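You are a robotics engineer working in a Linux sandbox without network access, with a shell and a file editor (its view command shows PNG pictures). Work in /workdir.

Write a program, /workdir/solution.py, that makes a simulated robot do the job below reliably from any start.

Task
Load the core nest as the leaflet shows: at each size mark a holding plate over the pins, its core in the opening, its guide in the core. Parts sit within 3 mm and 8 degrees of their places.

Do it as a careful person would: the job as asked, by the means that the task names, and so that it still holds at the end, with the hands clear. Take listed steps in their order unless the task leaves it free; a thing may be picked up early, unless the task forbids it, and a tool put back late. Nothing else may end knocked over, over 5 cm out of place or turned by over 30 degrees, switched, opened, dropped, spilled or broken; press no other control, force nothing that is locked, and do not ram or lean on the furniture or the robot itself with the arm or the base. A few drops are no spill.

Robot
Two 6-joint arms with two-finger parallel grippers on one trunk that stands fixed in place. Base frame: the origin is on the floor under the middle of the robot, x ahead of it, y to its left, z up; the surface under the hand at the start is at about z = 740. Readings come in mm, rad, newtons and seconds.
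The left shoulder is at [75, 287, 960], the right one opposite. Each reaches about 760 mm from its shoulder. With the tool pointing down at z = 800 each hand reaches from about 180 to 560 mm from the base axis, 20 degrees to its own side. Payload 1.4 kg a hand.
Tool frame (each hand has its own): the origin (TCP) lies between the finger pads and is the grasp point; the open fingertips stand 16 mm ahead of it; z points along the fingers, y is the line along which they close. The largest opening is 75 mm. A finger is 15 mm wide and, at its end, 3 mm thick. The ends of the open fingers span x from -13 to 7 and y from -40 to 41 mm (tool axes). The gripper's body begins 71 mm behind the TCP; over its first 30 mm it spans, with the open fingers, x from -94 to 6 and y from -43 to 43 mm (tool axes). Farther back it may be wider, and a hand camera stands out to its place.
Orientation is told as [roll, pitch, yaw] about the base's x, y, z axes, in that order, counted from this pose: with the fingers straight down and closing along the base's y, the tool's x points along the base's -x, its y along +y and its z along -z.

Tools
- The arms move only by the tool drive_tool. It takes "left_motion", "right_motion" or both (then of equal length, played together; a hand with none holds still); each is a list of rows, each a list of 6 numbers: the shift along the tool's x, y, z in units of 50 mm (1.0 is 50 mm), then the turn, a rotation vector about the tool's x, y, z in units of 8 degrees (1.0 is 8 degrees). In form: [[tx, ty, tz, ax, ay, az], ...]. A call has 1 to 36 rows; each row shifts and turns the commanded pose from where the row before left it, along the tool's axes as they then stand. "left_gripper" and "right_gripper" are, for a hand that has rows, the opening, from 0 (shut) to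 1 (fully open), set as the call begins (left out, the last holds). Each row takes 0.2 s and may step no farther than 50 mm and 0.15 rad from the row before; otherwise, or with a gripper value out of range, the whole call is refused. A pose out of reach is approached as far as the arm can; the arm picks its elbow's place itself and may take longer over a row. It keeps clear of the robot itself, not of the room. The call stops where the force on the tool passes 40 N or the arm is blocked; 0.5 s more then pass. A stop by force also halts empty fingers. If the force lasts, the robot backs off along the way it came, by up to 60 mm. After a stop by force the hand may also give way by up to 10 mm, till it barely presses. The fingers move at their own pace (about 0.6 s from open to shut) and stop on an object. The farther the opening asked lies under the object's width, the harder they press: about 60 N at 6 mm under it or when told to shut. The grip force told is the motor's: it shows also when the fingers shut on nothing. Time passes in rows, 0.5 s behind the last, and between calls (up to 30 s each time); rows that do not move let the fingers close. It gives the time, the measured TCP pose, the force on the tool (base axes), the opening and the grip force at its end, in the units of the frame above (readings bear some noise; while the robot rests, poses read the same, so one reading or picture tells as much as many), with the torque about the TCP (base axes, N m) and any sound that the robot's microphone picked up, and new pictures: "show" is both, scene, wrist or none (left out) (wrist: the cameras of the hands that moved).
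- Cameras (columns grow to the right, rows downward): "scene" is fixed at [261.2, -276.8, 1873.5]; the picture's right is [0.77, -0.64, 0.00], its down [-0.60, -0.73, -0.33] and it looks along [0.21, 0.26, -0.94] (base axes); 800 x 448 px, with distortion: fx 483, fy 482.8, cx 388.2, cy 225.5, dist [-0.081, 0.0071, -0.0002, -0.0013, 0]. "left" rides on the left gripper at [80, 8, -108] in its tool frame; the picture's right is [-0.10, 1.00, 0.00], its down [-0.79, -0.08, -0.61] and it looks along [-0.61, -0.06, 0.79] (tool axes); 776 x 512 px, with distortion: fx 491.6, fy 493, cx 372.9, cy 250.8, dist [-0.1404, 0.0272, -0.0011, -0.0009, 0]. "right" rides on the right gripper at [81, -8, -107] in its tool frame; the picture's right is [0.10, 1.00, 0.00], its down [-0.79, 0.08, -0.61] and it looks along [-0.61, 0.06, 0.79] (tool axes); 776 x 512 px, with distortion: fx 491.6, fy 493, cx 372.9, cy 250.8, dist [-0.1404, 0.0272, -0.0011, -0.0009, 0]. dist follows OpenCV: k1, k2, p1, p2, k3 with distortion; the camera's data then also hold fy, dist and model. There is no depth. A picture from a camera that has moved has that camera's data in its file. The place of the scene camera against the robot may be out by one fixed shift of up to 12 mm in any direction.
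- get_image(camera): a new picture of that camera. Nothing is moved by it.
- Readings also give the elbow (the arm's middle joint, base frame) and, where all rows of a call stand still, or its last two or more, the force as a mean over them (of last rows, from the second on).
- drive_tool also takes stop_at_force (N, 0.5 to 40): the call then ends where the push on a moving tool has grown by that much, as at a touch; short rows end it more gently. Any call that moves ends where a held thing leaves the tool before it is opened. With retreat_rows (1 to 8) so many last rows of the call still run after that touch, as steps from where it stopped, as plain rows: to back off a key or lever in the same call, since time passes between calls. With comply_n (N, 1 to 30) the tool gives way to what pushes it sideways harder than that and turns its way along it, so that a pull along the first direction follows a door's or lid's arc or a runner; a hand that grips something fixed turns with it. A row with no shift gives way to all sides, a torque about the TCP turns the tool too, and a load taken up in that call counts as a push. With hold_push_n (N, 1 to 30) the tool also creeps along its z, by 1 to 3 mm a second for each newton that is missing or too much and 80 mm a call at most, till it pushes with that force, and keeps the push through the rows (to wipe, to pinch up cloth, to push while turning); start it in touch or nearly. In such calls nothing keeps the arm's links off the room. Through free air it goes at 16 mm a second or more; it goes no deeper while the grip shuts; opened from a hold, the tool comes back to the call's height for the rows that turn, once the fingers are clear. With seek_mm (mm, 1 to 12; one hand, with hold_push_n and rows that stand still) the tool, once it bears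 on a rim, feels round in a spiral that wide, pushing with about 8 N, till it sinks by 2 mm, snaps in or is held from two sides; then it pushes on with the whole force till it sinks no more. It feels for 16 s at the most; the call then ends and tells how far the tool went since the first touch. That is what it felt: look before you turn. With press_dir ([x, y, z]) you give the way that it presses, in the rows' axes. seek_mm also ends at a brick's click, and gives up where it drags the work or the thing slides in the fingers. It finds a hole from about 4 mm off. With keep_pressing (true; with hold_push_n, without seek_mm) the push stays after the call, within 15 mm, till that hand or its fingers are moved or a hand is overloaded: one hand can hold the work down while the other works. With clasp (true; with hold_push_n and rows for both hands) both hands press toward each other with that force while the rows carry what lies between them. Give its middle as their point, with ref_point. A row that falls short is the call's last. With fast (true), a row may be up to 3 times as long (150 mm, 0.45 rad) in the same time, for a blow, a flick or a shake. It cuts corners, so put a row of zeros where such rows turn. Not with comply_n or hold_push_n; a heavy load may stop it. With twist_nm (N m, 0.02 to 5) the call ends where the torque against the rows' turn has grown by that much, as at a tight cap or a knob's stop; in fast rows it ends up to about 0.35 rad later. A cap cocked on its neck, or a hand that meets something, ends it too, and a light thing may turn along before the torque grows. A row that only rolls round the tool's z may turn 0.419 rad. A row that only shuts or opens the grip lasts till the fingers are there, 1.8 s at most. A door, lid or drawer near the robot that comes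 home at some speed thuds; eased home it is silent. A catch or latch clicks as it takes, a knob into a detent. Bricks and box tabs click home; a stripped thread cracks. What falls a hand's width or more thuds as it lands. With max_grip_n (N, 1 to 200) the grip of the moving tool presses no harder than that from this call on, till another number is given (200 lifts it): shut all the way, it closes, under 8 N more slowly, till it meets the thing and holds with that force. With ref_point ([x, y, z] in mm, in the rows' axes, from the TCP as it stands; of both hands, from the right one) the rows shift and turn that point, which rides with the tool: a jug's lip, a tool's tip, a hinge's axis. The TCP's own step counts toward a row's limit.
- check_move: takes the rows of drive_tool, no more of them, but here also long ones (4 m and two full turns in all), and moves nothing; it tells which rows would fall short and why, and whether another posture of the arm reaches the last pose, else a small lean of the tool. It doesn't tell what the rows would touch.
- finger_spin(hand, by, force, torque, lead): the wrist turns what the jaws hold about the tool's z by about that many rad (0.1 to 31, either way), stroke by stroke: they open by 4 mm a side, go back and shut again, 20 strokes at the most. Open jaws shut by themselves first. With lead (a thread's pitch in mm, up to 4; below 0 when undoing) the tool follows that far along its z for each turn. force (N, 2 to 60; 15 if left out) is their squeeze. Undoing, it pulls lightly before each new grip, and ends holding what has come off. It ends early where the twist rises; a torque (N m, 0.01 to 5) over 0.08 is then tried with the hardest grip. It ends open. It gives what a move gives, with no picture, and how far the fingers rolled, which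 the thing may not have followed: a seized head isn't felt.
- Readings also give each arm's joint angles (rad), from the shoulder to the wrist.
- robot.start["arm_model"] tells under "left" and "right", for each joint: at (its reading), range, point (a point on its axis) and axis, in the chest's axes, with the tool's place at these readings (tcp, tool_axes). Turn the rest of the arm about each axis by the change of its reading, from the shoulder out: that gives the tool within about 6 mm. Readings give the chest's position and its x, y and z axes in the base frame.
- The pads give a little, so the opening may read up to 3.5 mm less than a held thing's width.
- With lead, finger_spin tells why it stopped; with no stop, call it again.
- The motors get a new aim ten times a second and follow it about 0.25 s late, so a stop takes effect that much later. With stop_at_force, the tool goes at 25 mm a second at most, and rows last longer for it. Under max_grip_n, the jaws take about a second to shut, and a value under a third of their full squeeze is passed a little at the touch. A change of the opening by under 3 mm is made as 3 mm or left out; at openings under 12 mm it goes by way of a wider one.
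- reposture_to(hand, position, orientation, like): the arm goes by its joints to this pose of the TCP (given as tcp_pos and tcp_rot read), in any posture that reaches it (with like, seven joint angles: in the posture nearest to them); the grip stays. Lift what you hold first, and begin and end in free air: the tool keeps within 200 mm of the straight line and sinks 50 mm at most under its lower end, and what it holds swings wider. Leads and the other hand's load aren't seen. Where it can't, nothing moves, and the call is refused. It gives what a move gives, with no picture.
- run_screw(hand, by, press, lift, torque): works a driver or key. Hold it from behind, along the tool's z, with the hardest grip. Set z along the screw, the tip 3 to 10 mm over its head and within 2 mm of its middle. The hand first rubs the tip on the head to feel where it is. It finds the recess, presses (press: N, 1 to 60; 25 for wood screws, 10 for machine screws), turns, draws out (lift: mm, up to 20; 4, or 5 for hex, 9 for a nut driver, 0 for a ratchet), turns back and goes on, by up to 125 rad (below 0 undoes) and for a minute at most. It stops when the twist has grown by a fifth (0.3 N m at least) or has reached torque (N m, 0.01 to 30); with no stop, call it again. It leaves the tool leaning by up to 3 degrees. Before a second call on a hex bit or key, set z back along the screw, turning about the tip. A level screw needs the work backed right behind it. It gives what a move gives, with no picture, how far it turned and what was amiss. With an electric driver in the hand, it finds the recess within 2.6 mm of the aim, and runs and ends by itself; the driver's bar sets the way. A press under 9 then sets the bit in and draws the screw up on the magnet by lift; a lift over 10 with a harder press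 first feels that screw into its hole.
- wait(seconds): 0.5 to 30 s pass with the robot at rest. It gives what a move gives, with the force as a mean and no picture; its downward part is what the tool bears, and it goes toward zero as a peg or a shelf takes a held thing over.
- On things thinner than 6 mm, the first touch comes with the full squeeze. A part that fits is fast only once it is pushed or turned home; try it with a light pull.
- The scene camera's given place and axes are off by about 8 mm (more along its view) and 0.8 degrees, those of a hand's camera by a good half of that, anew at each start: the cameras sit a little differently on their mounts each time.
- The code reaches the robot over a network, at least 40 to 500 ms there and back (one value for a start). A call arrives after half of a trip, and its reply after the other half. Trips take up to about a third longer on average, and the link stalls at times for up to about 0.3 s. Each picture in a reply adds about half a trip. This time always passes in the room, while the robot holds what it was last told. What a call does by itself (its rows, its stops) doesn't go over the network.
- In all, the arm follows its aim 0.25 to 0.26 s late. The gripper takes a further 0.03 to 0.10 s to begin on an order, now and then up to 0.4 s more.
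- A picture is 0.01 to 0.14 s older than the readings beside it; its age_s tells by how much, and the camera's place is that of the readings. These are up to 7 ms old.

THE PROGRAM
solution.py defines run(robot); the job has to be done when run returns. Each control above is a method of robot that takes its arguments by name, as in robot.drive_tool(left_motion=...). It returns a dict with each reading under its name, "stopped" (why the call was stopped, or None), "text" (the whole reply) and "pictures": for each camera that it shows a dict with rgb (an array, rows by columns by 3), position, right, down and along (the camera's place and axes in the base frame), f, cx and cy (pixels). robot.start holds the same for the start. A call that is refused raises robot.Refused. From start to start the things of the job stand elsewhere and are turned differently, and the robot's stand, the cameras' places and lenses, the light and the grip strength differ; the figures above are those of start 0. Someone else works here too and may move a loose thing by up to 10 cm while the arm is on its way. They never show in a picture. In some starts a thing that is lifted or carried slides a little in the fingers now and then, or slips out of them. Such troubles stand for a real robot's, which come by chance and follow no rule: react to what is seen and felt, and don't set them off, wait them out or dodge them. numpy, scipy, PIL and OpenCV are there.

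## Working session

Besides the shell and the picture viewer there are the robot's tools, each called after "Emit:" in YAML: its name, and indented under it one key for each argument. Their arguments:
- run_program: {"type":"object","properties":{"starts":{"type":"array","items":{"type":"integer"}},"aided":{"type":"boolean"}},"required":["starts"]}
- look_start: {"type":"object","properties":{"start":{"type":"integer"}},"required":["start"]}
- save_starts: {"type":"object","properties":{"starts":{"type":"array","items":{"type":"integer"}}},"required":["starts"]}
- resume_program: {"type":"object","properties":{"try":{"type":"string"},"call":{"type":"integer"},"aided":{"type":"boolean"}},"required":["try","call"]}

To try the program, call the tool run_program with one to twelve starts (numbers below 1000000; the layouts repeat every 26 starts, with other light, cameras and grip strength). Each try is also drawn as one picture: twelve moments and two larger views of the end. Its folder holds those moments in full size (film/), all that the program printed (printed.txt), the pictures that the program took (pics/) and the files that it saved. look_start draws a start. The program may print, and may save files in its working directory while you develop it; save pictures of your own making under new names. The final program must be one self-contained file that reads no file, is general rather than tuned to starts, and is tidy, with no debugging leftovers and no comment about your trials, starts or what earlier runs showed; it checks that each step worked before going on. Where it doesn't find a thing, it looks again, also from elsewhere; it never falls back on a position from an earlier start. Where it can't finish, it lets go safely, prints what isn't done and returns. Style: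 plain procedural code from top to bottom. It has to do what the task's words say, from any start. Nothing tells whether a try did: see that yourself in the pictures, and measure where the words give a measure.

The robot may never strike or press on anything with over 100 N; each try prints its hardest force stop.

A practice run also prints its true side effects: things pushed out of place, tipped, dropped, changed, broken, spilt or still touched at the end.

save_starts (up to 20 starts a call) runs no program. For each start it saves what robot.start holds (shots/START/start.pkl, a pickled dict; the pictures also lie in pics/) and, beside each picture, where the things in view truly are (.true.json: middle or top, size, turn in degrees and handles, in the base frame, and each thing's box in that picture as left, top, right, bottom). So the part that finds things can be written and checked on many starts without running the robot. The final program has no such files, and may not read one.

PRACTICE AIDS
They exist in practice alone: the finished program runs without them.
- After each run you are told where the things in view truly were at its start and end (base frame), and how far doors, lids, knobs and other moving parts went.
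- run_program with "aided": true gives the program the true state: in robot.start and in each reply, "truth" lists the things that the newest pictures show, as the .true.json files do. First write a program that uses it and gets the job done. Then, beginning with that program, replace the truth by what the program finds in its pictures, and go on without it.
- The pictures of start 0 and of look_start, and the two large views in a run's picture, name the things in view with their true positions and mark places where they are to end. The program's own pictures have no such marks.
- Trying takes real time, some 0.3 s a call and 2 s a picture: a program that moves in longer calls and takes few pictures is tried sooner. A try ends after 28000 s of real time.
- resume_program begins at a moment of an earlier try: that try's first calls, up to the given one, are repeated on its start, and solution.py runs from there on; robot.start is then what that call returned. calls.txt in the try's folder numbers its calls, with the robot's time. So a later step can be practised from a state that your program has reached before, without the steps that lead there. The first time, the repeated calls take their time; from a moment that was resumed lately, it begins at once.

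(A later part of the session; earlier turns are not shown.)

Emit:
run_program:
  starts: [233,240,241,242,243,244,245,246,247,248,249,250]

```text
start 233: the program ran to its end; ended at 915 s after 526 calls; force stops 0; side effects: none; picture: runs/033_start233/film.png
truly, at the start (base frame, mm): small bore holding plate middle [464.0, 283.0, 773.0], turned -78.0 degrees; small square core middle [460.0, -391.0, 753.0], turned 154.0 degrees; small bore guide middle [411.0, -468.0, 762.0], turned -70.0 degrees; medium bore holding plate middle [480.0, 437.0, 773.0], turned -120.0 degrees; medium square core middle [516.0, -299.0, 753.0], turned -99.0 degrees; medium bore guide middle [363.0, -219.0, 762.0], turned -131.0 degrees; large bore holding plate middle [584.0, 370.0, 773.0], turned -62.0 degrees; large square core middle [703.0, -307.0, 753.0], turned 145.0 degrees; large bore guide middle [376.0, -308.0, 762.0], turned -153.0 degrees
truly, at the end (base frame, mm): small bore holding plate middle [502.0, 99.0, 787.0], turned -90.0 degrees; small square core middle [503.0, 100.0, 795.0], turned -90.0 degrees; small bore guide middle [503.0, 100.0, 810.0], turned 63.0 degrees; medium bore holding plate middle [502.0, -26.0, 787.0], turned 90.0 degrees; medium square core middle [502.0, -25.0, 795.0], turned -90.0 degrees; medium bore guide middle [502.0, -25.0, 810.0], turned -119.0 degrees; large bore holding plate middle [502.0, -151.0, 787.0], turned 90.0 degrees; large square core middle [503.0, -151.0, 795.0], turned -90.0 degrees; large bore guide middle [502.0, -151.0, 810.0], turned -48.0 degrees; coil keeper middle [505.0, -665.0, 749.0], turned -90.0 degrees; blue coil middle [505.0, -765.0, 750.0], turned 16.0 degrees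; red coil middle [605.0, -670.0, 750.0], turned 16.0 degrees
[526] END cpu 27

start 240: the program ran to its end; ended at 1012 s after 541 calls; force stops 0; side effects: none; picture: runs/033_start240/film.png
truly, at the start (base frame, mm): small bore holding plate middle [464.0, 233.0, 773.0], turned -78.0 degrees; small square core middle [524.0, -511.0, 753.0], turned 155.0 degrees; small bore guide middle [326.0, -392.0, 762.0], turned 166.0 degrees; medium bore holding plate middle [481.0, 373.0, 773.0], turned -125.0 degrees; medium square core middle [550.0, -420.0, 753.0], turned 168.0 degrees; medium bore guide middle [263.0, -272.0, 762.0], turned 151.0 degrees; large bore holding plate middle [553.0, 293.0, 773.0], turned -34.0 degrees; large square core middle [654.0, -417.0, 753.0], turned -45.0 degrees; large bore guide middle [476.0, -429.0, 762.0], turned -63.0 degrees; coil keeper middle [505.0, -715.0, 749.0], turned -90.0 degrees
truly, at the end (base frame, mm): small bore holding plate middle [502.0, 49.0, 787.0], turned -90.0 degrees; small square core middle [503.0, 49.0, 795.0], turned -180.0 degrees; small bore guide middle [503.0, 50.0, 810.0], turned -122.0 degrees; medium bore holding plate middle [502.0, -75.0, 787.0], turned -90.0 degrees; medium square core middle [502.0, -74.0, 795.0], turned 0.0 degrees; medium bore guide middle [502.0, -74.0, 810.0], turned -150.0 degrees; large bore holding plate middle [502.0, -201.0, 787.0], turned -90.0 degrees; large square core middle [503.0, -201.0, 795.0], turned 90.0 degrees; large bore guide middle [503.0, -201.0, 810.0], turned -19.0 degrees; coil keeper middle [505.0, -715.0, 749.0], turned -90.0 degrees; blue coil middle [505.0, -815.0, 750.0], turned 16.0 degrees; red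 coil middle [605.0, -720.0, 750.0], turned 16.0 degrees
[190] NOTE drive_tool ['stopped in row 16 (left hand): the held thing left the tool; the commanded pose is now the measured one']
[190] ! mishap left ('plate', 2) 0.0 stopped in row 16 (left hand): the held thing left the tool; the commanded pose is now the measured
[541] END cpu 43

start 241: the program ran to its end; ended at 1140 s after 559 calls; force stops 0; side effects: none; picture: runs/033_start241/film.png
truly, at the start (base frame, mm): small bore holding plate middle [464.0, 233.0, 773.0], turned -78.0 degrees; small square core middle [579.0, -503.0, 753.0], turned -126.0 degrees; small bore guide middle [404.0, -485.0, 762.0], turned 3.0 degrees; medium bore holding plate middle [490.0, 371.0, 773.0], turned -114.0 degrees; medium square core middle [482.0, -373.0, 753.0], turned 48.0 degrees; medium bore guide middle [374.0, -214.0, 762.0], turned -88.0 degrees; large bore holding plate middle [579.0, 278.0, 773.0], turned -59.0 degrees; large square core middle [631.0, -362.0, 753.0], turned 138.0 degrees; large bore guide middle [298.0, -335.0, 762.0], turned -15.0 degrees
truly, at the end (base frame, mm): small bore holding plate middle [502.0, 49.0, 787.0], turned -90.0 degrees; small square core middle [503.0, 49.0, 795.0], turned 90.0 degrees; small bore guide middle [503.0, 49.0, 810.0], turned 168.0 degrees; medium bore holding plate middle [502.0, -75.0, 787.0], turned -90.0 degrees; medium square core middle [502.0, -75.0, 795.0], turned -90.0 degrees; medium bore guide middle [502.0, -75.0, 810.0], turned -179.0 degrees; large bore holding plate middle [502.0, -200.0, 787.0], turned -90.0 degrees; large square core middle [503.0, -201.0, 795.0], turned -90.0 degrees; large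 bore guide middle [503.0, -201.0, 810.0], turned -76.0 degrees; coil keeper middle [505.0, -715.0, 749.0], turned -90.0 degrees; blue coil middle [505.0, -815.0, 750.0], turned 16.0 degrees; red coil middle [605.0, -720.0, 750.0], turned 16.0 degrees
[455] NOT LOWERED 20 q 0.75/64 q 0.85/100 base [0.  2.9 1.3] end [-1.4 -1.2 11.8] F [0.8, -1.1, 1.2]
[559] END cpu 28

start 242: the program ran to its end; ended at 933 s after 566 calls; force stops 0; side effects: none; picture: runs/033_start242/film.png
truly, at the start (base frame, mm): small bore holding plate middle [464.0, 283.0, 773.0], turned -78.0 degrees; small square core middle [670.0, -522.0, 753.0], turned 101.0 degrees; small bore guide middle [419.0, -525.0, 762.0], turned -101.0 degrees; medium bore holding plate middle [458.0, 419.0, 773.0], turned -106.0 degrees; medium square core middle [525.0, -312.0, 753.0], turned -73.0 degrees; medium bore guide middle [327.0, -192.0, 762.0], turned 164.0 degrees; large bore holding plate middle [560.0, 382.0, 773.0], turned -26.0 degrees; large square core middle [615.0, -374.0, 753.0], turned 81.0 degrees; large bore guide middle [380.0, -261.0, 762.0], turned -79.0 degrees; coil keeper middle [505.0, -665.0, 749.0], turned -90.0 degrees; blue coil middle [505.0, -765.0, 750.0], turned 16.0 degrees
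truly, at the end (base frame, mm): small bore holding plate middle [502.0, 99.0, 787.0], turned -90.0 degrees; small square core middle [503.0, 100.0, 795.0], turned -90.0 degrees; small bore guide middle [503.0, 100.0, 810.0], turned -100.0 degrees; medium bore holding plate middle [502.0, -26.0, 787.0], turned -90.0 degrees; medium square core middle [503.0, -25.0, 795.0], turned -90.0 degrees; medium bore guide middle [503.0, -25.0, 810.0], turned 166.0 degrees; large bore holding plate middle [502.0, -150.0, 787.0], turned -90.0 degrees; large square core middle [503.0, -151.0, 795.0], turned 180.0 degrees; large bore guide middle [503.0, -151.0, 810.0], turned -153.0 degrees; coil keeper middle [505.0, -665.0, 749.0], turned -90.0 degrees; blue coil middle [505.0, -765.0, 750.0], turned 16.0 degrees
[137] NOT LOWERED 20 q 0.71/133 q 0.87/149 base [-0.3 -1.3  1.3] end [-0.5  0.1 12.5] F [-2.9, 3.9, 3.0]
[189] NOT SEEN ('plate', 2) 20 q 0.00/120
[189] PICK FAILED 37.1
[566] END cpu 28

start 243: the program ran to its end; ended at 949 s after 597 calls; force stops 0; side effects: none; picture: runs/033_start243/film.png
truly, at the start (base frame, mm): small bore holding plate middle [464.0, 283.0, 773.0], turned -78.0 degrees; small square core middle [566.0, -475.0, 753.0], turned -4.0 degrees; small bore guide middle [443.0, -377.0, 762.0], turned -145.0 degrees; medium bore holding plate middle [511.0, 443.0, 773.0], turned -112.0 degrees; medium square core middle [564.0, -291.0, 753.0], turned 120.0 degrees; medium bore guide middle [383.0, -354.0, 762.0], turned -160.0 degrees; large bore holding plate middle [580.0, 357.0, 773.0], turned -67.0 degrees; large square core middle [724.0, -343.0, 753.0], turned -39.0 degrees; large bore guide middle [615.0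, -398.0, 762.0], turned -36.0 degrees; coil keeper middle [505.0, -665.0, 749.0], turned -90.0 degrees; blue coil middle [505.0, -765.0, 750.0], turned 16.0 degrees
truly, at the end (base frame, mm): small bore holding plate middle [502.0, 100.0, 787.0], turned -90.0 degrees; small square core middle [502.0, 100.0, 795.0], turned -90.0 degrees; small bore guide middle [503.0, 100.0, 810.0], turned -26.0 degrees; medium bore holding plate middle [502.0, -26.0, 787.0], turned 90.0 degrees; medium square core middle [502.0, -26.0, 795.0], turned 90.0 degrees; medium bore guide middle [502.0, -26.0, 810.0], turned -119.0 degrees; large bore holding plate middle [502.0, -150.0, 787.0], turned -90.0 degrees; large square core middle [502.0, -151.0, 795.0], turned 0.0 degrees; large bore guide middle [502.0, -150.0, 810.0], turned 82.0 degrees; coil keeper middle [505.0, -665.0, 749.0], turned -90.0 degrees; blue coil middle [505.0, -765.0, 750.0], turned 16.0 degrees; red coil middle [605.0, -670.0, 750.0], turned 16.0 degrees
[228] NOT SEEN ('core', 0) 4 q 0.00/133
[228] PICK FAILED 56.1
[275] NOT LOWERED 20 q 0.85/117 q 0.85/71 base [0.2 0.8 0.5] end [-2.5  1.4  4.8] F [1.9, -1.9, -0.3]
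[597] END cpu 30

start 244: the program ran to its end; ended at 975 s after 588 calls; force stops 0; side effects: none; picture: runs/033_start244/film.png
truly, at the start (base frame, mm): small bore holding plate middle [431.0, 342.0, 773.0], turned -92.0 degrees; small square core middle [442.0, -341.0, 753.0], turned -1.0 degrees; small bore guide middle [333.0, -417.0, 762.0], turned -25.0 degrees; medium bore holding plate middle [461.0, 524.0, 773.0], turned -124.0 degrees; medium square core middle [564.0, -240.0, 753.0], turned -130.0 degrees; medium bore guide middle [456.0, -226.0, 762.0], turned 172.0 degrees; large bore holding plate middle [606.0, 471.0, 773.0], turned -58.0 degrees; large square core middle [665.0, -256.0, 753.0], turned 171.0 degrees; large bore guide middle [339.0, -246.0, 762.0], turned 162.0 degrees; coil keeper middle [505.0, -565.0, 749.0], turned -90.0 degrees; blue coil middle [505.0, -665.0, 750.0], turned 16.0 degrees; red coil middle [605.0, -570.0, 750.0], turned 16.0 degrees; red coil middle [490.0, -750.0, 750.0], turned -30.0 degrees; yellow coil middle [595.0, -650.0, 750.0], turned 39.0 degrees
truly, at the end (base frame, mm): small bore holding plate middle [502.0, 199.0, 787.0], turned -90.0 degrees; small square core middle [503.0, 200.0, 795.0], turned 0.0 degrees; small bore guide middle [503.0, 200.0, 810.0], turned -146.0 degrees; medium bore holding plate middle [502.0, 75.0, 787.0], turned 90.0 degrees; medium square core middle [503.0, 75.0, 795.0], turned 0.0 degrees; medium bore guide middle [503.0, 75.0, 810.0], turned 18.0 degrees; large bore holding plate middle [502.0, -50.0, 787.0], turned -90.0 degrees; large square core middle [502.0, -51.0, 795.0], turned -180.0 degrees; large bore guide middle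 [502.0, -50.0, 810.0], turned -64.0 degrees; coil keeper middle [505.0, -565.0, 749.0], turned -90.0 degrees; blue coil middle [505.0, -665.0, 750.0], turned 16.0 degrees; red coil middle [605.0, -570.0, 750.0], turned 16.0 degrees
[177] NOTE drive_tool ['stopped in row 8 (right hand): the held thing left the tool; the commanded pose is now the measured one']
[177] ! mishap right ('plate', 2) 0.0 stopped in row 8 (right hand): the held thing left the tool; the commanded pose is now the measure
[588] END cpu 32

start 245: the program ran to its end; ended at 887 s after 539 calls; force stops 0; side effects: none; picture: runs/033_start245/film.png
truly, at the start (base frame, mm): small bore holding plate middle [464.0, 183.0, 773.0], turned -78.0 degrees; small square core middle [501.0, -567.0, 753.0], turned 22.0 degrees; small bore guide middle [282.0, -603.0, 762.0], turned -118.0 degrees; medium bore holding plate middle [485.0, 325.0, 773.0], turned -97.0 degrees; medium square core middle [622.0, -447.0, 753.0], turned 7.0 degrees; medium bore guide middle [526.0, -396.0, 762.0], turned -54.0 degrees; large bore holding plate middle [581.0, 259.0, 773.0], turned -79.0 degrees; large square core middle [739.0, -476.0, 753.0], turned -56.0 degrees; large bore guide middle [324.0, -474.0, 762.0], turned 165.0 degrees
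truly, at the end (base frame, mm): small bore holding plate middle [502.0, 0.0, 787.0], turned -90.0 degrees; small square core middle [502.0, 0.0, 795.0], turned 90.0 degrees; small bore guide middle [502.0, 0.0, 810.0], turned -30.0 degrees; medium bore holding plate middle [502.0, -126.0, 787.0], turned 90.0 degrees; medium square core middle [502.0, -126.0, 795.0], turned 90.0 degrees; medium bore guide middle [503.0, -126.0, 810.0], turned 156.0 degrees; large bore holding plate middle [502.0, -250.0, 787.0], turned -90.0 degrees; large square core middle [502.0, -251.0, 795.0], turned 90.0 degrees; large bore guide middle [502.0, -251.0, 810.0], turned -75.0 degrees; coil keeper middle [505.0, -765.0, 749.0], turned -90.0 degrees; blue coil middle [505.0, -865.0, 750.0], turned 16.0 degrees; red coil middle [605.0, -770.0, 750.0], turned 16.0 degrees
[539] END cpu 32

start 246: the program ran to its end; ended at 1181 s after 562 calls; force stops 0; side effects: none; picture: runs/033_start246/film.png
truly, at the start (base frame, mm): small bore holding plate middle [464.0, 483.0, 773.0], turned -78.0 degrees; small square core middle [492.0, -98.0, 753.0], turned 52.0 degrees; small bore guide middle [392.0, -179.0, 762.0], turned 38.0 degrees; medium bore holding plate middle [486.0, 611.0, 773.0], turned -92.0 degrees; medium square core middle [585.0, -98.0, 753.0], turned -93.0 degrees; medium bore guide middle [291.0, 98.0, 762.0], turned -100.0 degrees; large bore holding plate middle [585.0, 517.0, 773.0], turned -60.0 degrees; large square core middle [695.0, -195.0, 753.0], turned 20.0 degrees; large bore guide middle [544.0, -197.0, 762.0], turned 165.0 degrees; coil keeper middle [505.0, -465.0, 749.0], turned -90.0 degrees; blue coil middle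 [505.0, -565.0, 750.0], turned 16.0 degrees; red coil middle [490.0, -650.0, 750.0], turned -30.0 degrees; red coil middle [605.0, -470.0, 750.0], turned 16.0 degrees; yellow coil middle [585.0, -635.0, 750.0], turned -30.0 degrees
truly, at the end (base frame, mm): small bore holding plate middle [502.0, 300.0, 787.0], turned -90.0 degrees; small square core middle [503.0, 300.0, 795.0], turned -180.0 degrees; small bore guide middle [503.0, 301.0, 810.0], turned 125.0 degrees; medium bore holding plate middle [502.0, 175.0, 787.0], turned -90.0 degrees; medium square core middle [503.0, 175.0, 795.0], turned -91.0 degrees; medium bore guide middle [503.0, 174.0, 810.0], turned 3.0 degrees; large bore holding plate middle [502.0, 50.0, 787.0], turned 90.0 degrees; large square core middle [502.0, 50.0, 795.0], turned 180.0 degrees; large bore guide middle [502.0, 50.0, 810.0], turned -16.0 degrees; coil keeper middle [505.0, -465.0, 749.0], turned -90.0 degrees; blue coil middle [505.0, -565.0, 750.0], turned 16.0 degrees; red coil middle [605.0, -470.0, 750.0], turned 16.0 degrees
[562] END cpu 28

start 247: the program ran to its end; ended at 858 s after 521 calls; force stops 0; side effects: none; picture: runs/033_start247/film.png
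truly, at the start (base frame, mm): small bore holding plate middle [464.0, 333.0, 773.0], turned -78.0 degrees; small square core middle [536.0, -427.0, 753.0], turned 76.0 degrees; small bore guide middle [461.0, -348.0, 762.0], turned -175.0 degrees; medium bore holding plate middle [497.0, 475.0, 773.0], turned -101.0 degrees; medium square core middle [541.0, -240.0, 753.0], turned -93.0 degrees; medium bore guide middle [421.0, -242.0, 762.0], turned -126.0 degrees; large bore holding plate middle [569.0, 381.0, 773.0], turned -64.0 degrees; large square core middle [642.0, -257.0, 753.0], turned 130.0 degrees; large bore guide middle [337.0, -201.0, 762.0], turned 104.0 degrees; coil keeper middle [505.0, -615.0, 749.0], turned -90.0 degrees; blue coil middle [505.0, -715.0, 750.0], turned 16.0 degrees; red coil middle [605.0, -620.0, 750.0], turned 16.0 degrees
truly, at the end (base frame, mm): small bore holding plate middle [502.0, 150.0, 787.0], turned -90.0 degrees; small square core middle [502.0, 149.0, 795.0], turned -90.0 degrees; small bore guide middle [502.0, 150.0, 810.0], turned -73.0 degrees; medium bore holding plate middle [502.0, 24.0, 787.0], turned -90.0 degrees; medium square core middle [502.0, 25.0, 795.0], turned -90.0 degrees; medium bore guide middle [502.0, 25.0, 810.0], turned -98.0 degrees; large bore holding plate middle [502.0, -100.0, 787.0], turned -90.0 degrees; large square core middle [502.0, -101.0, 795.0], turned 0.0 degrees; large bore guide middle [502.0, -100.0, 810.0], turned 13.0 degrees; coil keeper middle [505.0, -615.0, 749.0], turned -90.0 degrees; blue coil middle [505.0, -715.0, 750.0], turned 16.0 degrees; red coil middle [605.0, -620.0, 750.0], turned 16.0 degrees
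[521] END cpu 25

start 248: the program ran to its end; ended at 1085 s after 585 calls; force stops 0; side effects: none; picture: runs/033_start248/film.png
truly, at the start (base frame, mm): small bore holding plate middle [481.0, 283.0, 773.0], turned -78.0 degrees; small square core middle [535.0, -479.0, 753.0], turned 111.0 degrees; small bore guide middle [558.0, -372.0, 762.0], turned -102.0 degrees; medium bore holding plate middle [484.0, 425.0, 773.0], turned -109.0 degrees; medium square core middle [573.0, -292.0, 753.0], turned -94.0 degrees; medium bore guide middle [424.0, -355.0, 762.0], turned 39.0 degrees; large bore holding plate middle [574.0, 351.0, 773.0], turned -63.0 degrees; large square core middle [630.0, -374.0, 753.0], turned 172.0 degrees; large bore guide middle [270.0, -404.0, 762.0], turned -11.0 degrees; coil keeper middle [505.0, -665.0, 749.0], turned -90.0 degrees; blue coil middle [505.0, -765.0, 750.0], turned 16.0 degrees
truly, at the end (base frame, mm): small bore holding plate middle [502.0, 99.0, 787.0], turned -90.0 degrees; small square core middle [503.0, 100.0, 795.0], turned -90.0 degrees; small bore guide middle [503.0, 100.0, 810.0], turned -72.0 degrees; medium bore holding plate middle [502.0, -26.0, 787.0], turned -90.0 degrees; medium square core middle [502.0, -25.0, 795.0], turned -90.0 degrees; medium bore guide middle [502.0, -26.0, 810.0], turned 81.0 degrees; large bore holding plate middle [502.0, -150.0, 787.0], turned 90.0 degrees; large square core middle [502.0, -151.0, 795.0], turned -90.0 degrees; large bore guide middle [502.0, -150.0, 810.0], turned 167.0 degrees; coil keeper middle [505.0, -665.0, 749.0], turned -90.0 degrees; blue coil middle [505.0, -765.0, 750.0], turned 16.0 degrees; red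 coil middle [605.0, -670.0, 750.0], turned 16.0 degrees
[169] NOT LOWERED 20 q 0.74/139 q 0.87/132 base [ 1.2 -0.4  2.3] end [-0.3  0.5 10.8] F [-8.2, 5.6, 4.3]
[277] NOT SEEN ('core', 0) 20 q 0.00/137
[277] PICK FAILED 55.8
[585] END cpu 30

start 249: the program ran to its end; ended at 811 s after 493 calls; force stops 0; side effects: none; picture: runs/033_start249/film.png
truly, at the start (base frame, mm): small bore holding plate middle [464.0, 183.0, 773.0], turned -78.0 degrees; small square core middle [486.0, -551.0, 753.0], turned 66.0 degrees; small bore guide middle [396.0, -393.0, 762.0], turned -84.0 degrees; medium bore holding plate middle [495.0, 331.0, 773.0], turned -121.0 degrees; medium square core middle [550.0, -406.0, 753.0], turned -7.0 degrees; medium bore guide middle [306.0, -216.0, 762.0], turned 165.0 degrees; large bore holding plate middle [570.0, 238.0, 773.0], turned -52.0 degrees; large square core middle [683.0, -452.0, 753.0], turned -110.0 degrees; large bore guide middle [329.0, -374.0, 762.0], turned -71.0 degrees
truly, at the end (base frame, mm): small bore holding plate middle [502.0, 0.0, 787.0], turned -90.0 degrees; small square core middle [502.0, -1.0, 795.0], turned 90.0 degrees; small bore guide middle [502.0, 0.0, 810.0], turned -40.0 degrees; medium bore holding plate middle [502.0, -125.0, 787.0], turned -90.0 degrees; medium square core middle [503.0, -125.0, 795.0], turned 0.0 degrees; medium bore guide middle [503.0, -124.0, 810.0], turned 90.0 degrees; large bore holding plate middle [502.0, -250.0, 787.0], turned -90.0 degrees; large square core middle [503.0, -251.0, 795.0], turned 0.0 degrees; large bore guide middle [503.0, -251.0, 810.0], turned -117.0 degrees; coil keeper middle [505.0, -765.0, 749.0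], turned -90.0 degrees; blue coil middle [505.0, -865.0, 750.0], turned 16.0 degrees; red coil middle [605.0, -770.0, 750.0], turned 16.0 degrees
[493] END cpu 27

start 250: the program ran to its end; ended at 966 s after 581 calls; force stops 0; side effects: none; picture: runs/033_start250/film.png
truly, at the start (base frame, mm): small bore holding plate middle [464.0, 283.0, 773.0], turned -78.0 degrees; small square core middle [580.0, -414.0, 753.0], turned 11.0 degrees; small bore guide middle [507.0, -510.0, 762.0], turned 150.0 degrees; medium bore holding plate middle [476.0, 430.0, 773.0], turned -128.0 degrees; medium square core middle [660.0, -353.0, 753.0], turned -81.0 degrees; medium bore guide middle [355.0, -232.0, 762.0], turned 104.0 degrees; large bore holding plate middle [595.0, 317.0, 773.0], turned -60.0 degrees; large square core middle [752.0, -405.0, 753.0], turned 116.0 degrees; large bore guide middle [554.0, -303.0, 762.0], turned 175.0 degrees; coil keeper middle [505.0, -665.0, 749.0], turned -90.0 degrees; blue coil middle [505.0, -765.0, 750.0], turned 16.0 degrees
truly, at the end (base frame, mm): small bore holding plate middle [502.0, 100.0, 787.0], turned -90.0 degrees; small square core middle [502.0, 100.0, 795.0], turned -180.0 degrees; small bore guide middle [502.0, 100.0, 810.0], turned -163.0 degrees; medium bore holding plate middle [502.0, -25.0, 787.0], turned 90.0 degrees; medium square core middle [502.0, -26.0, 795.0], turned -90.0 degrees; medium bore guide middle [502.0, -26.0, 810.0], turned 117.0 degrees; large bore holding plate middle [502.0, -150.0, 787.0], turned -90.0 degrees; large square core middle [503.0, -150.0, 795.0], turned 180.0 degrees; large bore guide middle [503.0, -150.0, 810.0], turned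 -154.0 degrees; coil keeper middle [505.0, -665.0, 749.0], turned -90.0 degrees; blue coil middle [505.0, -765.0, 750.0], turned 16.0 degrees
[243] NOT SEEN ('core', 0) 20 q 0.04/134
[243] PICK FAILED 55.8
[581] END cpu 33
```

```bash
cd /workdir && cat src/*.py > solution.py && python3 -m py_compile solution.py && awk 'length>100' solution.py | wc -l && grep -n "open(\|pickle\|truth\|print(" solution.py; wc -l solution.py; ls runs/033_start241 runs/033_start241/film
```

```text
0
1584:            print(f"Not done: the {SIZES[size]} {kind} is not seated.")
1584 solution.py
runs/033_start241:
calls.txt
film
film.png
log.pkl
notes.txt
pics
printed.txt
solution.py

runs/033_start241/film:
00_0s.png
01_42s.png
02_83s.png
03_143s.png
04_201s.png
05_282s.png
06_389s.png
07_534s.png
08_697s.png
09_867s.png
10_1014s.png
11_1140s.png
```

View /workdir/runs/033_start241/film.png

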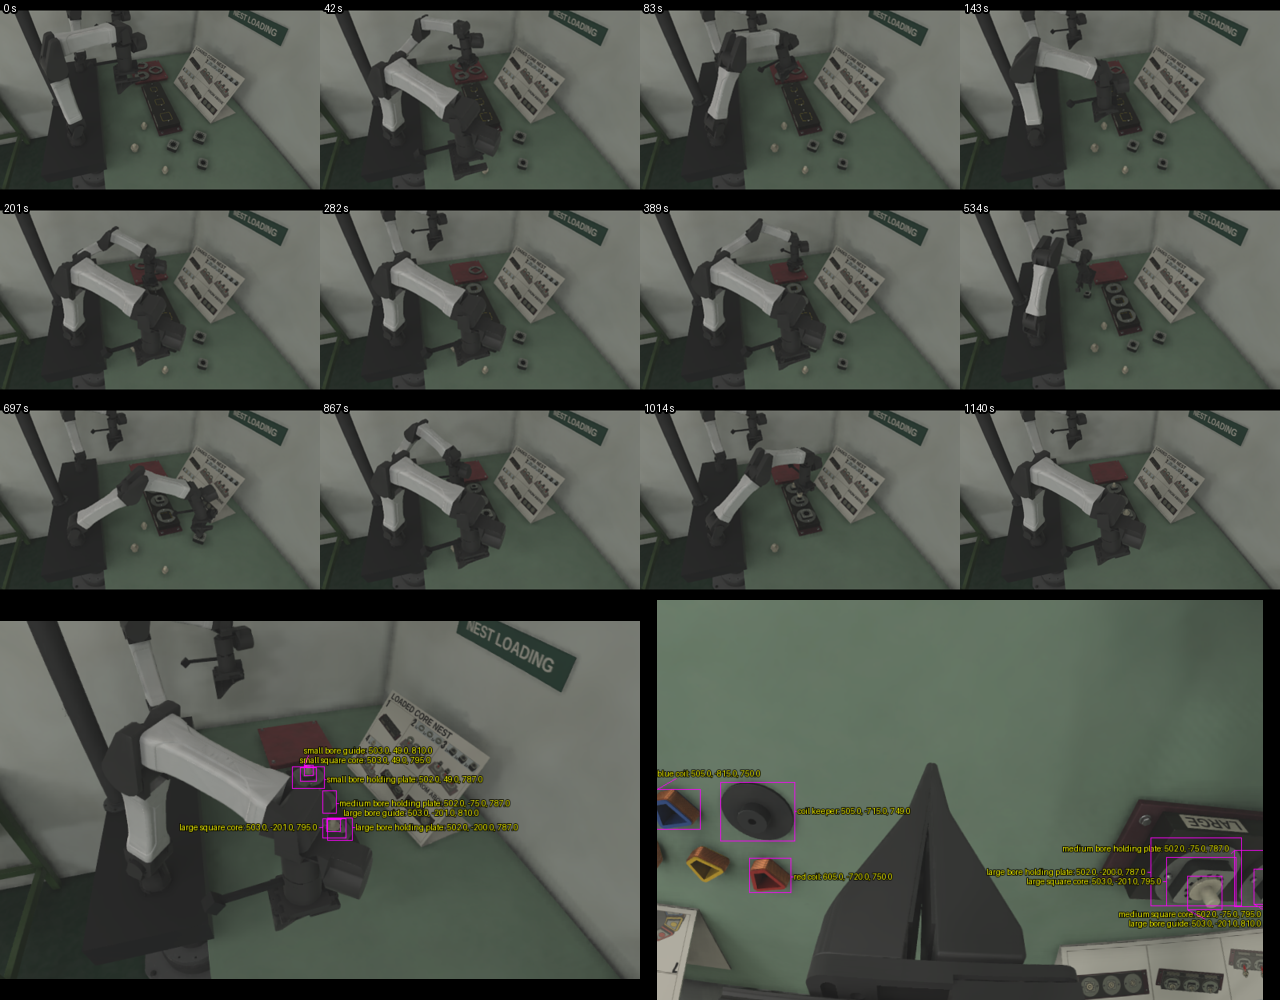

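Emit:
run_program:
  starts: [251,252,253,254,255,256,257,258,259,260,261,262]

```text
start 251: the program ran to its end; ended at 1154 s after 585 calls; force stops 0; side effects: none; picture: runs/034_start251/film.png
truly, at the start (base frame, mm): small bore holding plate middle [464.0, 283.0, 773.0], turned -78.0 degrees; small square core middle [498.0, -449.0, 753.0], turned 108.0 degrees; small bore guide middle [281.0, -469.0, 762.0], turned 62.0 degrees; medium bore holding plate middle [477.0, 431.0, 773.0], turned -100.0 degrees; medium square core middle [554.0, -303.0, 753.0], turned 108.0 degrees; medium bore guide middle [345.0, -203.0, 762.0], turned -154.0 degrees; large bore holding plate middle [580.0, 325.0, 773.0], turned -76.0 degrees; large square core middle [633.0, -362.0, 753.0], turned 2.0 degrees; large bore guide middle [566.0, -380.0, 762.0], turned -82.0 degrees; blue coil middle [505.0, -765.0, 750.0], turned 16.0 degrees
truly, at the end (base frame, mm): small bore holding plate middle [502.0, 100.0, 787.0], turned -90.0 degrees; small square core middle [502.0, 100.0, 795.0], turned -90.0 degrees; small bore guide middle [502.0, 100.0, 810.0], turned 172.0 degrees; medium bore holding plate middle [502.0, -25.0, 787.0], turned -90.0 degrees; medium square core middle [503.0, -24.0, 795.0], turned 90.0 degrees; medium bore guide middle [502.0, -24.0, 810.0], turned -140.0 degrees; large bore holding plate middle [502.0, -150.0, 787.0], turned -90.0 degrees; large square core middle [503.0, -151.0, 795.0], turned 90.0 degrees; large bore guide middle [503.0, -150.0, 810.0], turned -130.0 degrees; coil keeper middle [505.0, -665.0, 749.0], turned -90.0 degrees; blue coil middle [505.0, -765.0, 750.0], turned 16.0 degrees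; red coil middle [605.0, -670.0, 750.0], turned 16.0 degrees

start 252: the program ran to its end; ended at 1357 s after 871 calls; force stops 0; side effects: none; picture: runs/034_start252/film.png
truly, at the start (base frame, mm): small bore holding plate middle [514.0, 333.0, 773.0], turned -78.0 degrees; small square core middle [649.0, -259.0, 753.0], turned 100.0 degrees; small bore guide middle [393.0, -391.0, 762.0], turned 126.0 degrees; medium bore holding plate middle [535.0, 467.0, 773.0], turned -110.0 degrees; medium square core middle [450.0, -231.0, 753.0], turned 1.0 degrees; medium bore guide middle [343.0, -282.0, 762.0], turned -83.0 degrees; large bore holding plate middle [625.0, 388.0, 773.0], turned -84.0 degrees; large square core middle [727.0, -372.0, 753.0], turned -123.0 degrees; large bore guide middle [542.0, -312.0, 762.0], turned 127.0 degrees; coil keeper middle [555.0, -615.0, 749.0], turned -90.0 degrees; blue coil middle [555.0, -715.0, 750.0], turned 16.0 degrees
truly, at the end (base frame, mm): small bore holding plate middle [552.0, 150.0, 787.0], turned -90.0 degrees; small square core middle [553.0, 150.0, 795.0], turned -180.0 degrees; small bore guide middle [553.0, 151.0, 810.0], turned -163.0 degrees; medium bore holding plate middle [552.0, 24.0, 787.0], turned -90.0 degrees; medium square core middle [552.0, 24.0, 795.0], turned 0.0 degrees; medium bore guide middle [552.0, 24.0, 810.0], turned -101.0 degrees; large bore holding plate middle [552.0, -100.0, 787.0], turned -90.0 degrees; large square core middle [552.0, -101.0, 795.0], turned -90.0 degrees; large bore guide middle [552.0, -101.0, 810.0], turned 153.0 degrees; coil keeper middle [555.0, -615.0, 749.0], turned -90.0 degrees; blue coil middle [555.0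, -715.0, 750.0], turned 16.0 degrees; red coil middle [655.0, -620.0, 750.0], turned 16.0 degrees

start 253: the program ran to its end; ended at 881 s after 537 calls; force stops 0; side effects: none; picture: runs/034_start253/film.png
truly, at the start (base frame, mm): small bore holding plate middle [514.0, 233.0, 773.0], turned -78.0 degrees; small square core middle [602.0, -500.0, 753.0], turned -23.0 degrees; small bore guide middle [422.0, -468.0, 762.0], turned 131.0 degrees; medium bore holding plate middle [514.0, 367.0, 773.0], turned -110.0 degrees; medium square core middle [553.0, -332.0, 753.0], turned 88.0 degrees; medium bore guide middle [440.0, -197.0, 762.0], turned 177.0 degrees; large bore holding plate middle [667.0, 345.0, 773.0], turned -100.0 degrees; large square core middle [639.0, -385.0, 753.0], turned 112.0 degrees; large bore guide middle [512.0, -403.0, 762.0], turned -141.0 degrees
truly, at the end (base frame, mm): small bore holding plate middle [552.0, 50.0, 787.0], turned -90.0 degrees; small square core middle [552.0, 50.0, 795.0], turned 90.0 degrees; small bore guide middle [552.0, 50.0, 810.0], turned -153.0 degrees; medium bore holding plate middle [552.0, -75.0, 787.0], turned 90.0 degrees; medium square core middle [552.0, -76.0, 795.0], turned 90.0 degrees; medium bore guide middle [552.0, -76.0, 810.0], turned -170.0 degrees; large bore holding plate middle [552.0, -200.0, 787.0], turned -90.0 degrees; large square core middle [552.0, -200.0, 795.0], turned 90.0 degrees; large bore guide middle [552.0, -199.0, 810.0], turned -95.0 degrees; coil keeper middle [555.0, -715.0, 749.0], turned -90.0 degrees

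start 254: the program ran to its end; ended at 829 s after 494 calls; force stops 0; side effects: none; picture: runs/034_start254/film.png
truly, at the start (base frame, mm): small bore holding plate middle [464.0, 283.0, 773.0], turned -78.0 degrees; small square core middle [532.0, -460.0, 753.0], turned 145.0 degrees; small bore guide middle [399.0, -428.0, 762.0], turned -127.0 degrees; medium bore holding plate middle [504.0, 420.0, 773.0], turned -111.0 degrees; medium square core middle [542.0, -271.0, 753.0], turned 103.0 degrees; medium bore guide middle [455.0, -287.0, 762.0], turned 130.0 degrees; large bore holding plate middle [582.0, 351.0, 773.0], turned -69.0 degrees; large square core middle [576.0, -368.0, 753.0], turned 32.0 degrees; large bore guide middle [332.0, -219.0, 762.0], turned 53.0 degrees; leaflet middle [739.0, -61.0, 873.0], turned -91.0 degrees
truly, at the end (base frame, mm): small bore holding plate middle [502.0, 100.0, 787.0], turned -90.0 degrees; small square core middle [502.0, 100.0, 795.0], turned 90.0 degrees; small bore guide middle [501.0, 100.0, 810.0], turned 103.0 degrees; medium bore holding plate middle [502.0, -25.0, 787.0], turned -90.0 degrees; medium square core middle [502.0, -25.0, 795.0], turned 90.0 degrees; medium bore guide middle [503.0, -25.0, 810.0], turned 159.0 degrees; large bore holding plate middle [502.0, -150.0, 787.0], turned 90.0 degrees; large square core middle [502.0, -150.0, 795.0], turned 0.0 degrees; large bore guide middle [502.0, -150.0, 810.0], turned 142.0 degrees; coil keeper middle [505.0, -665.0, 749.0], turned -90.0 degrees; blue coil middle [505.0, -765.0, 750.0], turned 16.0 degrees; red coil middle [605.0, -670.0, 750.0], turned 16.0 degrees

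start 255: the program ran to its end; ended at 1201 s after 649 calls; force stops 0; side effects: none; picture: runs/034_start255/film.png
truly, at the start (base frame, mm): small bore holding plate middle [464.0, 283.0, 773.0], turned -78.0 degrees; small square core middle [423.0, -486.0, 753.0], turned 29.0 degrees; small bore guide middle [410.0, -275.0, 762.0], turned 58.0 degrees; medium bore holding plate middle [456.0, 417.0, 773.0], turned -109.0 degrees; medium square core middle [551.0, -343.0, 753.0], turned -131.0 degrees; medium bore guide middle [595.0, -235.0, 762.0], turned -106.0 degrees; large bore holding plate middle [573.0, 324.0, 773.0], turned -62.0 degrees; large square core middle [759.0, -309.0, 753.0], turned 45.0 degrees; large bore guide middle [357.0, -334.0, 762.0], turned -105.0 degrees
truly, at the end (base frame, mm): small bore holding plate middle [502.0, 99.0, 787.0], turned -90.0 degrees; small square core middle [503.0, 99.0, 795.0], turned 0.0 degrees; small bore guide middle [503.0, 100.0, 810.0], turned -19.0 degrees; medium bore holding plate middle [502.0, -26.0, 787.0], turned -90.0 degrees; medium square core middle [503.0, -25.0, 795.0], turned -90.0 degrees; medium bore guide middle [503.0, -26.0, 810.0], turned -74.0 degrees; large bore holding plate middle [502.0, -150.0, 787.0], turned -90.0 degrees; large square core middle [502.0, -151.0, 795.0], turned 0.0 degrees; large bore guide middle [502.0, -151.0, 810.0], turned 16.0 degrees; coil keeper middle [505.0, -665.0, 749.0], turned -90.0 degrees; blue coil middle [505.0, -765.0, 750.0], turned 16.0 degrees; red coil middle [605.0, -670.0, 750.0], turned 16.0 degrees

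start 256: the program ran to its end; ended at 991 s after 557 calls; force stops 0; side effects: none; picture: runs/034_start256/film.png
truly, at the start (base frame, mm): small bore holding plate middle [464.0, 283.0, 773.0], turned -78.0 degrees; small square core middle [575.0, -448.0, 753.0], turned -76.0 degrees; small bore guide middle [269.0, -428.0, 762.0], turned 47.0 degrees; medium bore holding plate middle [473.0, 441.0, 773.0], turned -108.0 degrees; medium square core middle [567.0, -278.0, 753.0], turned -40.0 degrees; medium bore guide middle [314.0, -270.0, 762.0], turned -113.0 degrees; large bore holding plate middle [564.0, 376.0, 773.0], turned -43.0 degrees; large square core middle [698.0, -315.0, 753.0], turned 165.0 degrees; large bore guide middle [467.0, -445.0, 762.0], turned 19.0 degrees
truly, at the end (base frame, mm): small bore holding plate middle [502.0, 99.0, 787.0], turned -90.0 degrees; small square core middle [502.0, 100.0, 795.0], turned 90.0 degrees; small bore guide middle [502.0, 100.0, 810.0], turned 128.0 degrees; medium bore holding plate middle [502.0, -26.0, 787.0], turned -90.0 degrees; medium square core middle [502.0, -25.0, 795.0], turned 0.0 degrees; medium bore guide middle [502.0, -26.0, 810.0], turned -87.0 degrees; large bore holding plate middle [502.0, -150.0, 787.0], turned -90.0 degrees; large square core middle [503.0, -151.0, 795.0], turned -90.0 degrees; large bore guide middle [503.0, -150.0, 810.0], turned -98.0 degrees; coil keeper middle [505.0, -665.0, 749.0], turned -90.0 degrees

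start 257: the program ran to its end; ended at 911 s after 562 calls; force stops 0; side effects: none; picture: runs/034_start257/film.png
truly, at the start (base frame, mm): small bore holding plate middle [483.0, 383.0, 773.0], turned -78.0 degrees; small square core middle [483.0, -387.0, 753.0], turned -148.0 degrees; small bore guide middle [418.0, -380.0, 762.0], turned 5.0 degrees; medium bore holding plate middle [504.0, 524.0, 773.0], turned -107.0 degrees; medium square core middle [593.0, -219.0, 753.0], turned -10.0 degrees; medium bore guide middle [392.0, -212.0, 762.0], turned -128.0 degrees; large bore holding plate middle [607.0, 438.0, 773.0], turned -58.0 degrees; large square core middle [692.0, -296.0, 753.0], turned 35.0 degrees; large bore guide middle [509.0, -225.0, 762.0], turned 55.0 degrees; coil keeper middle [505.0, -565.0, 749.0], turned -90.0 degrees; blue coil middle [505.0, -665.0, 750.0], turned 16.0 degrees; leaflet middle [699.0, 97.0, 873.0], turned -84.0 degrees; red coil middle [605.0, -570.0, 750.0], turned 16.0 degrees; red coil middle [490.0, -750.0, 750.0], turned -30.0 degrees; yellow coil middle [595.0, -650.0, 750.0], turned 39.0 degrees
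truly, at the end (base frame, mm): small bore holding plate middle [502.0, 200.0, 787.0], turned -90.0 degrees; small square core middle [503.0, 200.0, 795.0], turned -90.0 degrees; small bore guide middle [503.0, 200.0, 810.0], turned -26.0 degrees; medium bore holding plate middle [502.0, 75.0, 787.0], turned -90.0 degrees; medium square core middle [503.0, 75.0, 795.0], turned 90.0 degrees; medium bore guide middle [503.0, 76.0, 810.0], turned 128.0 degrees; large bore holding plate middle [502.0, -50.0, 787.0], turned -90.0 degrees; large square core middle [503.0, -50.0, 795.0], turned -90.0 degrees; large bore guide middle [503.0, -50.0, 810.0], turned 26.0 degrees; coil keeper middle [505.0, -565.0, 749.0], turned -90.0 degrees; blue coil middle [505.0, -665.0, 750.0], turned 16.0 degrees

start 258: the program ran to its end; ended at 1050 s after 652 calls; force stops 0; side effects: none; picture: runs/034_start258/film.png
truly, at the start (base frame, mm): small bore holding plate middle [464.0, 283.0, 773.0], turned -78.0 degrees; small square core middle [417.0, -450.0, 753.0], turned 47.0 degrees; small bore guide middle [418.0, -307.0, 762.0], turned 48.0 degrees; medium bore holding plate middle [507.0, 434.0, 773.0], turned -125.0 degrees; medium square core middle [484.0, -281.0, 753.0], turned -7.0 degrees; medium bore guide middle [321.0, -205.0, 762.0], turned 153.0 degrees; large bore holding plate middle [567.0, 344.0, 773.0], turned -53.0 degrees; large square core middle [682.0, -338.0, 753.0], turned -144.0 degrees; large bore guide middle [295.0, -291.0, 762.0], turned -43.0 degrees; coil keeper middle [505.0, -665.0, 749.0], turned -90.0 degrees
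truly, at the end (base frame, mm): small bore holding plate middle [502.0, 99.0, 787.0], turned -90.0 degrees; small square core middle [503.0, 100.0, 795.0], turned -90.0 degrees; small bore guide middle [503.0, 100.0, 810.0], turned 75.0 degrees; medium bore holding plate middle [502.0, -25.0, 787.0], turned -90.0 degrees; medium square core middle [502.0, -25.0, 795.0], turned 0.0 degrees; medium bore guide middle [502.0, -25.0, 810.0], turned -72.0 degrees; large bore holding plate middle [502.0, -150.0, 787.0], turned -90.0 degrees; large square core middle [503.0, -149.0, 795.0], turned 180.0 degrees; large bore guide middle [503.0, -149.0, 810.0], turned -103.0 degrees; coil keeper middle [505.0, -665.0, 749.0], turned -90.0 degrees; blue coil middle [505.0, -765.0, 750.0], turned 16.0 degrees; red coil middle [605.0, -670.0, 750.0], turned 16.0 degrees

start 259: the program ran to its end; ended at 873 s after 569 calls; force stops 0; side effects: none; picture: runs/034_start259/film.png
truly, at the start (base frame, mm): small bore holding plate middle [464.0, 283.0, 773.0], turned -78.0 degrees; small square core middle [460.0, -391.0, 753.0], turned 154.0 degrees; small bore guide middle [411.0, -468.0, 762.0], turned -70.0 degrees; medium bore holding plate middle [480.0, 437.0, 773.0], turned -120.0 degrees; medium square core middle [516.0, -299.0, 753.0], turned -99.0 degrees; medium bore guide middle [363.0, -219.0, 762.0], turned -131.0 degrees; large bore holding plate middle [584.0, 370.0, 773.0], turned -62.0 degrees; large square core middle [703.0, -307.0, 753.0], turned 145.0 degrees; large bore guide middle [376.0, -308.0, 762.0], turned -153.0 degrees
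truly, at the end (base frame, mm): small bore holding plate middle [502.0, 100.0, 787.0], turned -90.0 degrees; small square core middle [502.0, 100.0, 795.0], turned 180.0 degrees; small bore guide middle [501.0, 100.0, 810.0], turned -128.0 degrees; medium bore holding plate middle [502.0, -25.0, 787.0], turned 90.0 degrees; medium square core middle [503.0, -25.0, 795.0], turned -90.0 degrees; medium bore guide middle [503.0, -25.0, 810.0], turned -115.0 degrees; large bore holding plate middle [502.0, -150.0, 787.0], turned -90.0 degrees; large square core middle [503.0, -150.0, 795.0], turned 180.0 degrees; large bore guide middle [503.0, -149.0, 810.0], turned 135.0 degrees; coil keeper middle [505.0, -665.0, 749.0], turned -90.0 degrees; blue coil middle [505.0, -765.0, 750.0], turned 16.0 degrees

start 260: the program ran to its end; ended at 1004 s after 554 calls; force stops 0; side effects: none; picture: runs/034_start260/film.png
truly, at the start (base frame, mm): small bore holding plate middle [464.0, 283.0, 773.0], turned -78.0 degrees; small square core middle [518.0, -347.0, 753.0], turned 23.0 degrees; small bore guide middle [510.0, -468.0, 762.0], turned -125.0 degrees; medium bore holding plate middle [531.0, 443.0, 773.0], turned -110.0 degrees; medium square core middle [598.0, -288.0, 753.0], turned 8.0 degrees; medium bore guide middle [398.0, -262.0, 762.0], turned -110.0 degrees; large bore holding plate middle [586.0, 316.0, 773.0], turned -74.0 degrees; large square core middle [794.0, -316.0, 753.0], turned 25.0 degrees; large bore guide middle [392.0, -339.0, 762.0], turned -56.0 degrees; blue coil middle [505.0, -765.0, 750.0], turned 16.0 degrees
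truly, at the end (base frame, mm): small bore holding plate middle [502.0, 99.0, 787.0], turned -90.0 degrees; small square core middle [503.0, 100.0, 795.0], turned -180.0 degrees; small bore guide middle [503.0, 100.0, 810.0], turned -82.0 degrees; medium bore holding plate middle [502.0, -25.0, 787.0], turned -90.0 degrees; medium square core middle [502.0, -25.0, 795.0], turned 0.0 degrees; medium bore guide middle [502.0, -26.0, 810.0], turned -81.0 degrees; large bore holding plate middle [502.0, -151.0, 787.0], turned 90.0 degrees; large square core middle [502.0, -151.0, 795.0], turned 90.0 degrees; large bore guide middle [502.0, -151.0, 810.0], turned 62.0 degrees; coil keeper middle [505.0, -665.0, 749.0], turned -90.0 degrees; blue coil middle [505.0, -765.0, 750.0], turned 16.0 degrees; red coil middle [605.0, -670.0, 750.0], turned 16.0 degrees

start 261: the program ran to its end; ended at 793 s after 516 calls; force stops 0; side effects: none; picture: runs/034_start261/film.png
truly, at the start (base frame, mm): small bore holding plate middle [464.0, 283.0, 773.0], turned -78.0 degrees; small square core middle [625.0, -494.0, 753.0], turned 84.0 degrees; small bore guide middle [432.0, -507.0, 762.0], turned -20.0 degrees; medium bore holding plate middle [492.0, 413.0, 773.0], turned -96.0 degrees; medium square core middle [541.0, -340.0, 753.0], turned -96.0 degrees; medium bore guide middle [369.0, -181.0, 762.0], turned -45.0 degrees; large bore holding plate middle [578.0, 336.0, 773.0], turned -42.0 degrees; large square core middle [693.0, -328.0, 753.0], turned 44.0 degrees; large bore guide middle [395.0, -253.0, 762.0], turned 139.0 degrees; coil keeper middle [505.0, -665.0, 749.0], turned -90.0 degrees
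truly, at the end (base frame, mm): small bore holding plate middle [502.0, 99.0, 787.0], turned -90.0 degrees; small square core middle [502.0, 100.0, 795.0], turned -90.0 degrees; small bore guide middle [502.0, 100.0, 810.0], turned 59.0 degrees; medium bore holding plate middle [502.0, -25.0, 787.0], turned -90.0 degrees; medium square core middle [502.0, -25.0, 795.0], turned -90.0 degrees; medium bore guide middle [502.0, -25.0, 810.0], turned -28.0 degrees; large bore holding plate middle [502.0, -151.0, 787.0], turned -90.0 degrees; large square core middle [503.0, -151.0, 795.0], turned 90.0 degrees; large bore guide middle [503.0, -151.0, 810.0], turned 50.0 degrees; coil keeper middle [505.0, -665.0, 749.0], turned -90.0 degrees; blue coil middle [505.0, -765.0, 750.0], turned 16.0 degrees; red coil middle [605.0, -670.0, 750.0], turned 16.0 degrees

start 262: the program ran to its end; ended at 868 s after 520 calls; force stops 0; side effects: none; picture: runs/034_start262/film.png
truly, at the start (base frame, mm): small bore holding plate middle [464.0, 233.0, 773.0], turned -78.0 degrees; small square core middle [554.0, -562.0, 753.0], turned 66.0 degrees; small bore guide middle [327.0, -427.0, 762.0], turned 15.0 degrees; medium bore holding plate middle [464.0, 367.0, 773.0], turned -110.0 degrees; medium square core middle [584.0, -340.0, 753.0], turned -68.0 degrees; medium bore guide middle [454.0, -346.0, 762.0], turned -162.0 degrees; large bore holding plate middle [571.0, 310.0, 773.0], turned -67.0 degrees; large square core middle [596.0, -445.0, 753.0], turned 102.0 degrees; large bore guide middle [455.0, -444.0, 762.0], turned -123.0 degrees
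truly, at the end (base frame, mm): small bore holding plate middle [502.0, 49.0, 787.0], turned -90.0 degrees; small square core middle [502.0, 50.0, 795.0], turned -90.0 degrees; small bore guide middle [503.0, 50.0, 810.0], turned 132.0 degrees; medium bore holding plate middle [502.0, -75.0, 787.0], turned 90.0 degrees; medium square core middle [503.0, -75.0, 795.0], turned -90.0 degrees; medium bore guide middle [502.0, -75.0, 810.0], turned 165.0 degrees; large bore holding plate middle [502.0, -201.0, 787.0], turned -90.0 degrees; large square core middle [502.0, -200.0, 795.0], turned 0.0 degrees; large bore guide middle [502.0, -200.0, 810.0], turned -110.0 degrees; coil keeper middle [505.0, -715.0, 749.0], turned -90.0 degrees; blue coil middle [505.0, -815.0, 750.0], turned 16.0 degrees; red coil middle [605.0, -720.0, 750.0], turned 16.0 degrees
```

```bash
cd /workdir && cat runs/034_*/printed.txt | wc -c; head -8 runs/034_start252/calls.txt; cat > tmp/mis.py <<'E'
import sys,re
for d in sys.argv[1:]:
    L=[l.split() for l in open(d+'/calls.txt') if re.match(r'\s*\d',l)]
    names=[[w for w in l if re.match(r'[a-z_]+[:,]?$',w) and w.strip(':,') in('drive_tool','reposture_to','wait','get_image')][0].strip(':,') for l in L]
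    hits=[L[i][0] for i in range(len(names)-2) if names[i:i+3]==['reposture_to','drive_tool','reposture_to']]
    print(d,len(names),'repostures',names.count('reposture_to'),'mishaps at',hits)
E
python3 tmp/mis.py runs/033_* runs/034_*
```

```text
0
1 0.9 s reposture_to
2 4.5 s drive_tool
3 5.7 s wait
4 6.0 s get_image
5 7.3 s reposture_to
6 9.7 s drive_tool
7 11.0 s wait
8 11.2 s get_image
runs/033_start233 526 repostures 16 mishaps at []
runs/033_start240 541 repostures 17 mishaps at ['191']
runs/033_start241 559 repostures 16 mishaps at []
runs/033_start242 566 repostures 16 mishaps at []
runs/033_start243 597 repostures 18 mishaps at []
runs/033_start244 588 repostures 19 mishaps at ['178']
runs/033_start245 539 repostures 17 mishaps at []
runs/033_start246 562 repostures 18 mishaps at []
runs/033_start247 521 repostures 15 mishaps at []
runs/033_start248 585 repostures 16 mishaps at []
runs/033_start249 493 repostures 15 mishaps at []
runs/033_start250 581 repostures 18 mishaps at []
runs/034_start251 585 repostures 20 mishaps at ['302', '380']
runs/034_start252 871 repostures 18 mishaps at []
runs/034_start253 537 repostures 17 mishaps at ['342']
runs/034_start254 494 repostures 14 mishaps at []
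runs/034_start255 649 repostures 22 mishaps at ['193', '405']
runs/034_start256 557 repostures 16 mishaps at []
runs/034_start257 562 repostures 18 mishaps at []
runs/034_start258 652 repostures 23 mishaps at ['211', '384', '446']
runs/034_start259 569 repostures 18 mishaps at ['83']
runs/034_start260 554 repostures 18 mishaps at []
runs/034_start261 516 repostures 16 mishaps at []
runs/034_start262 520 repostures 16 mishaps at []
```

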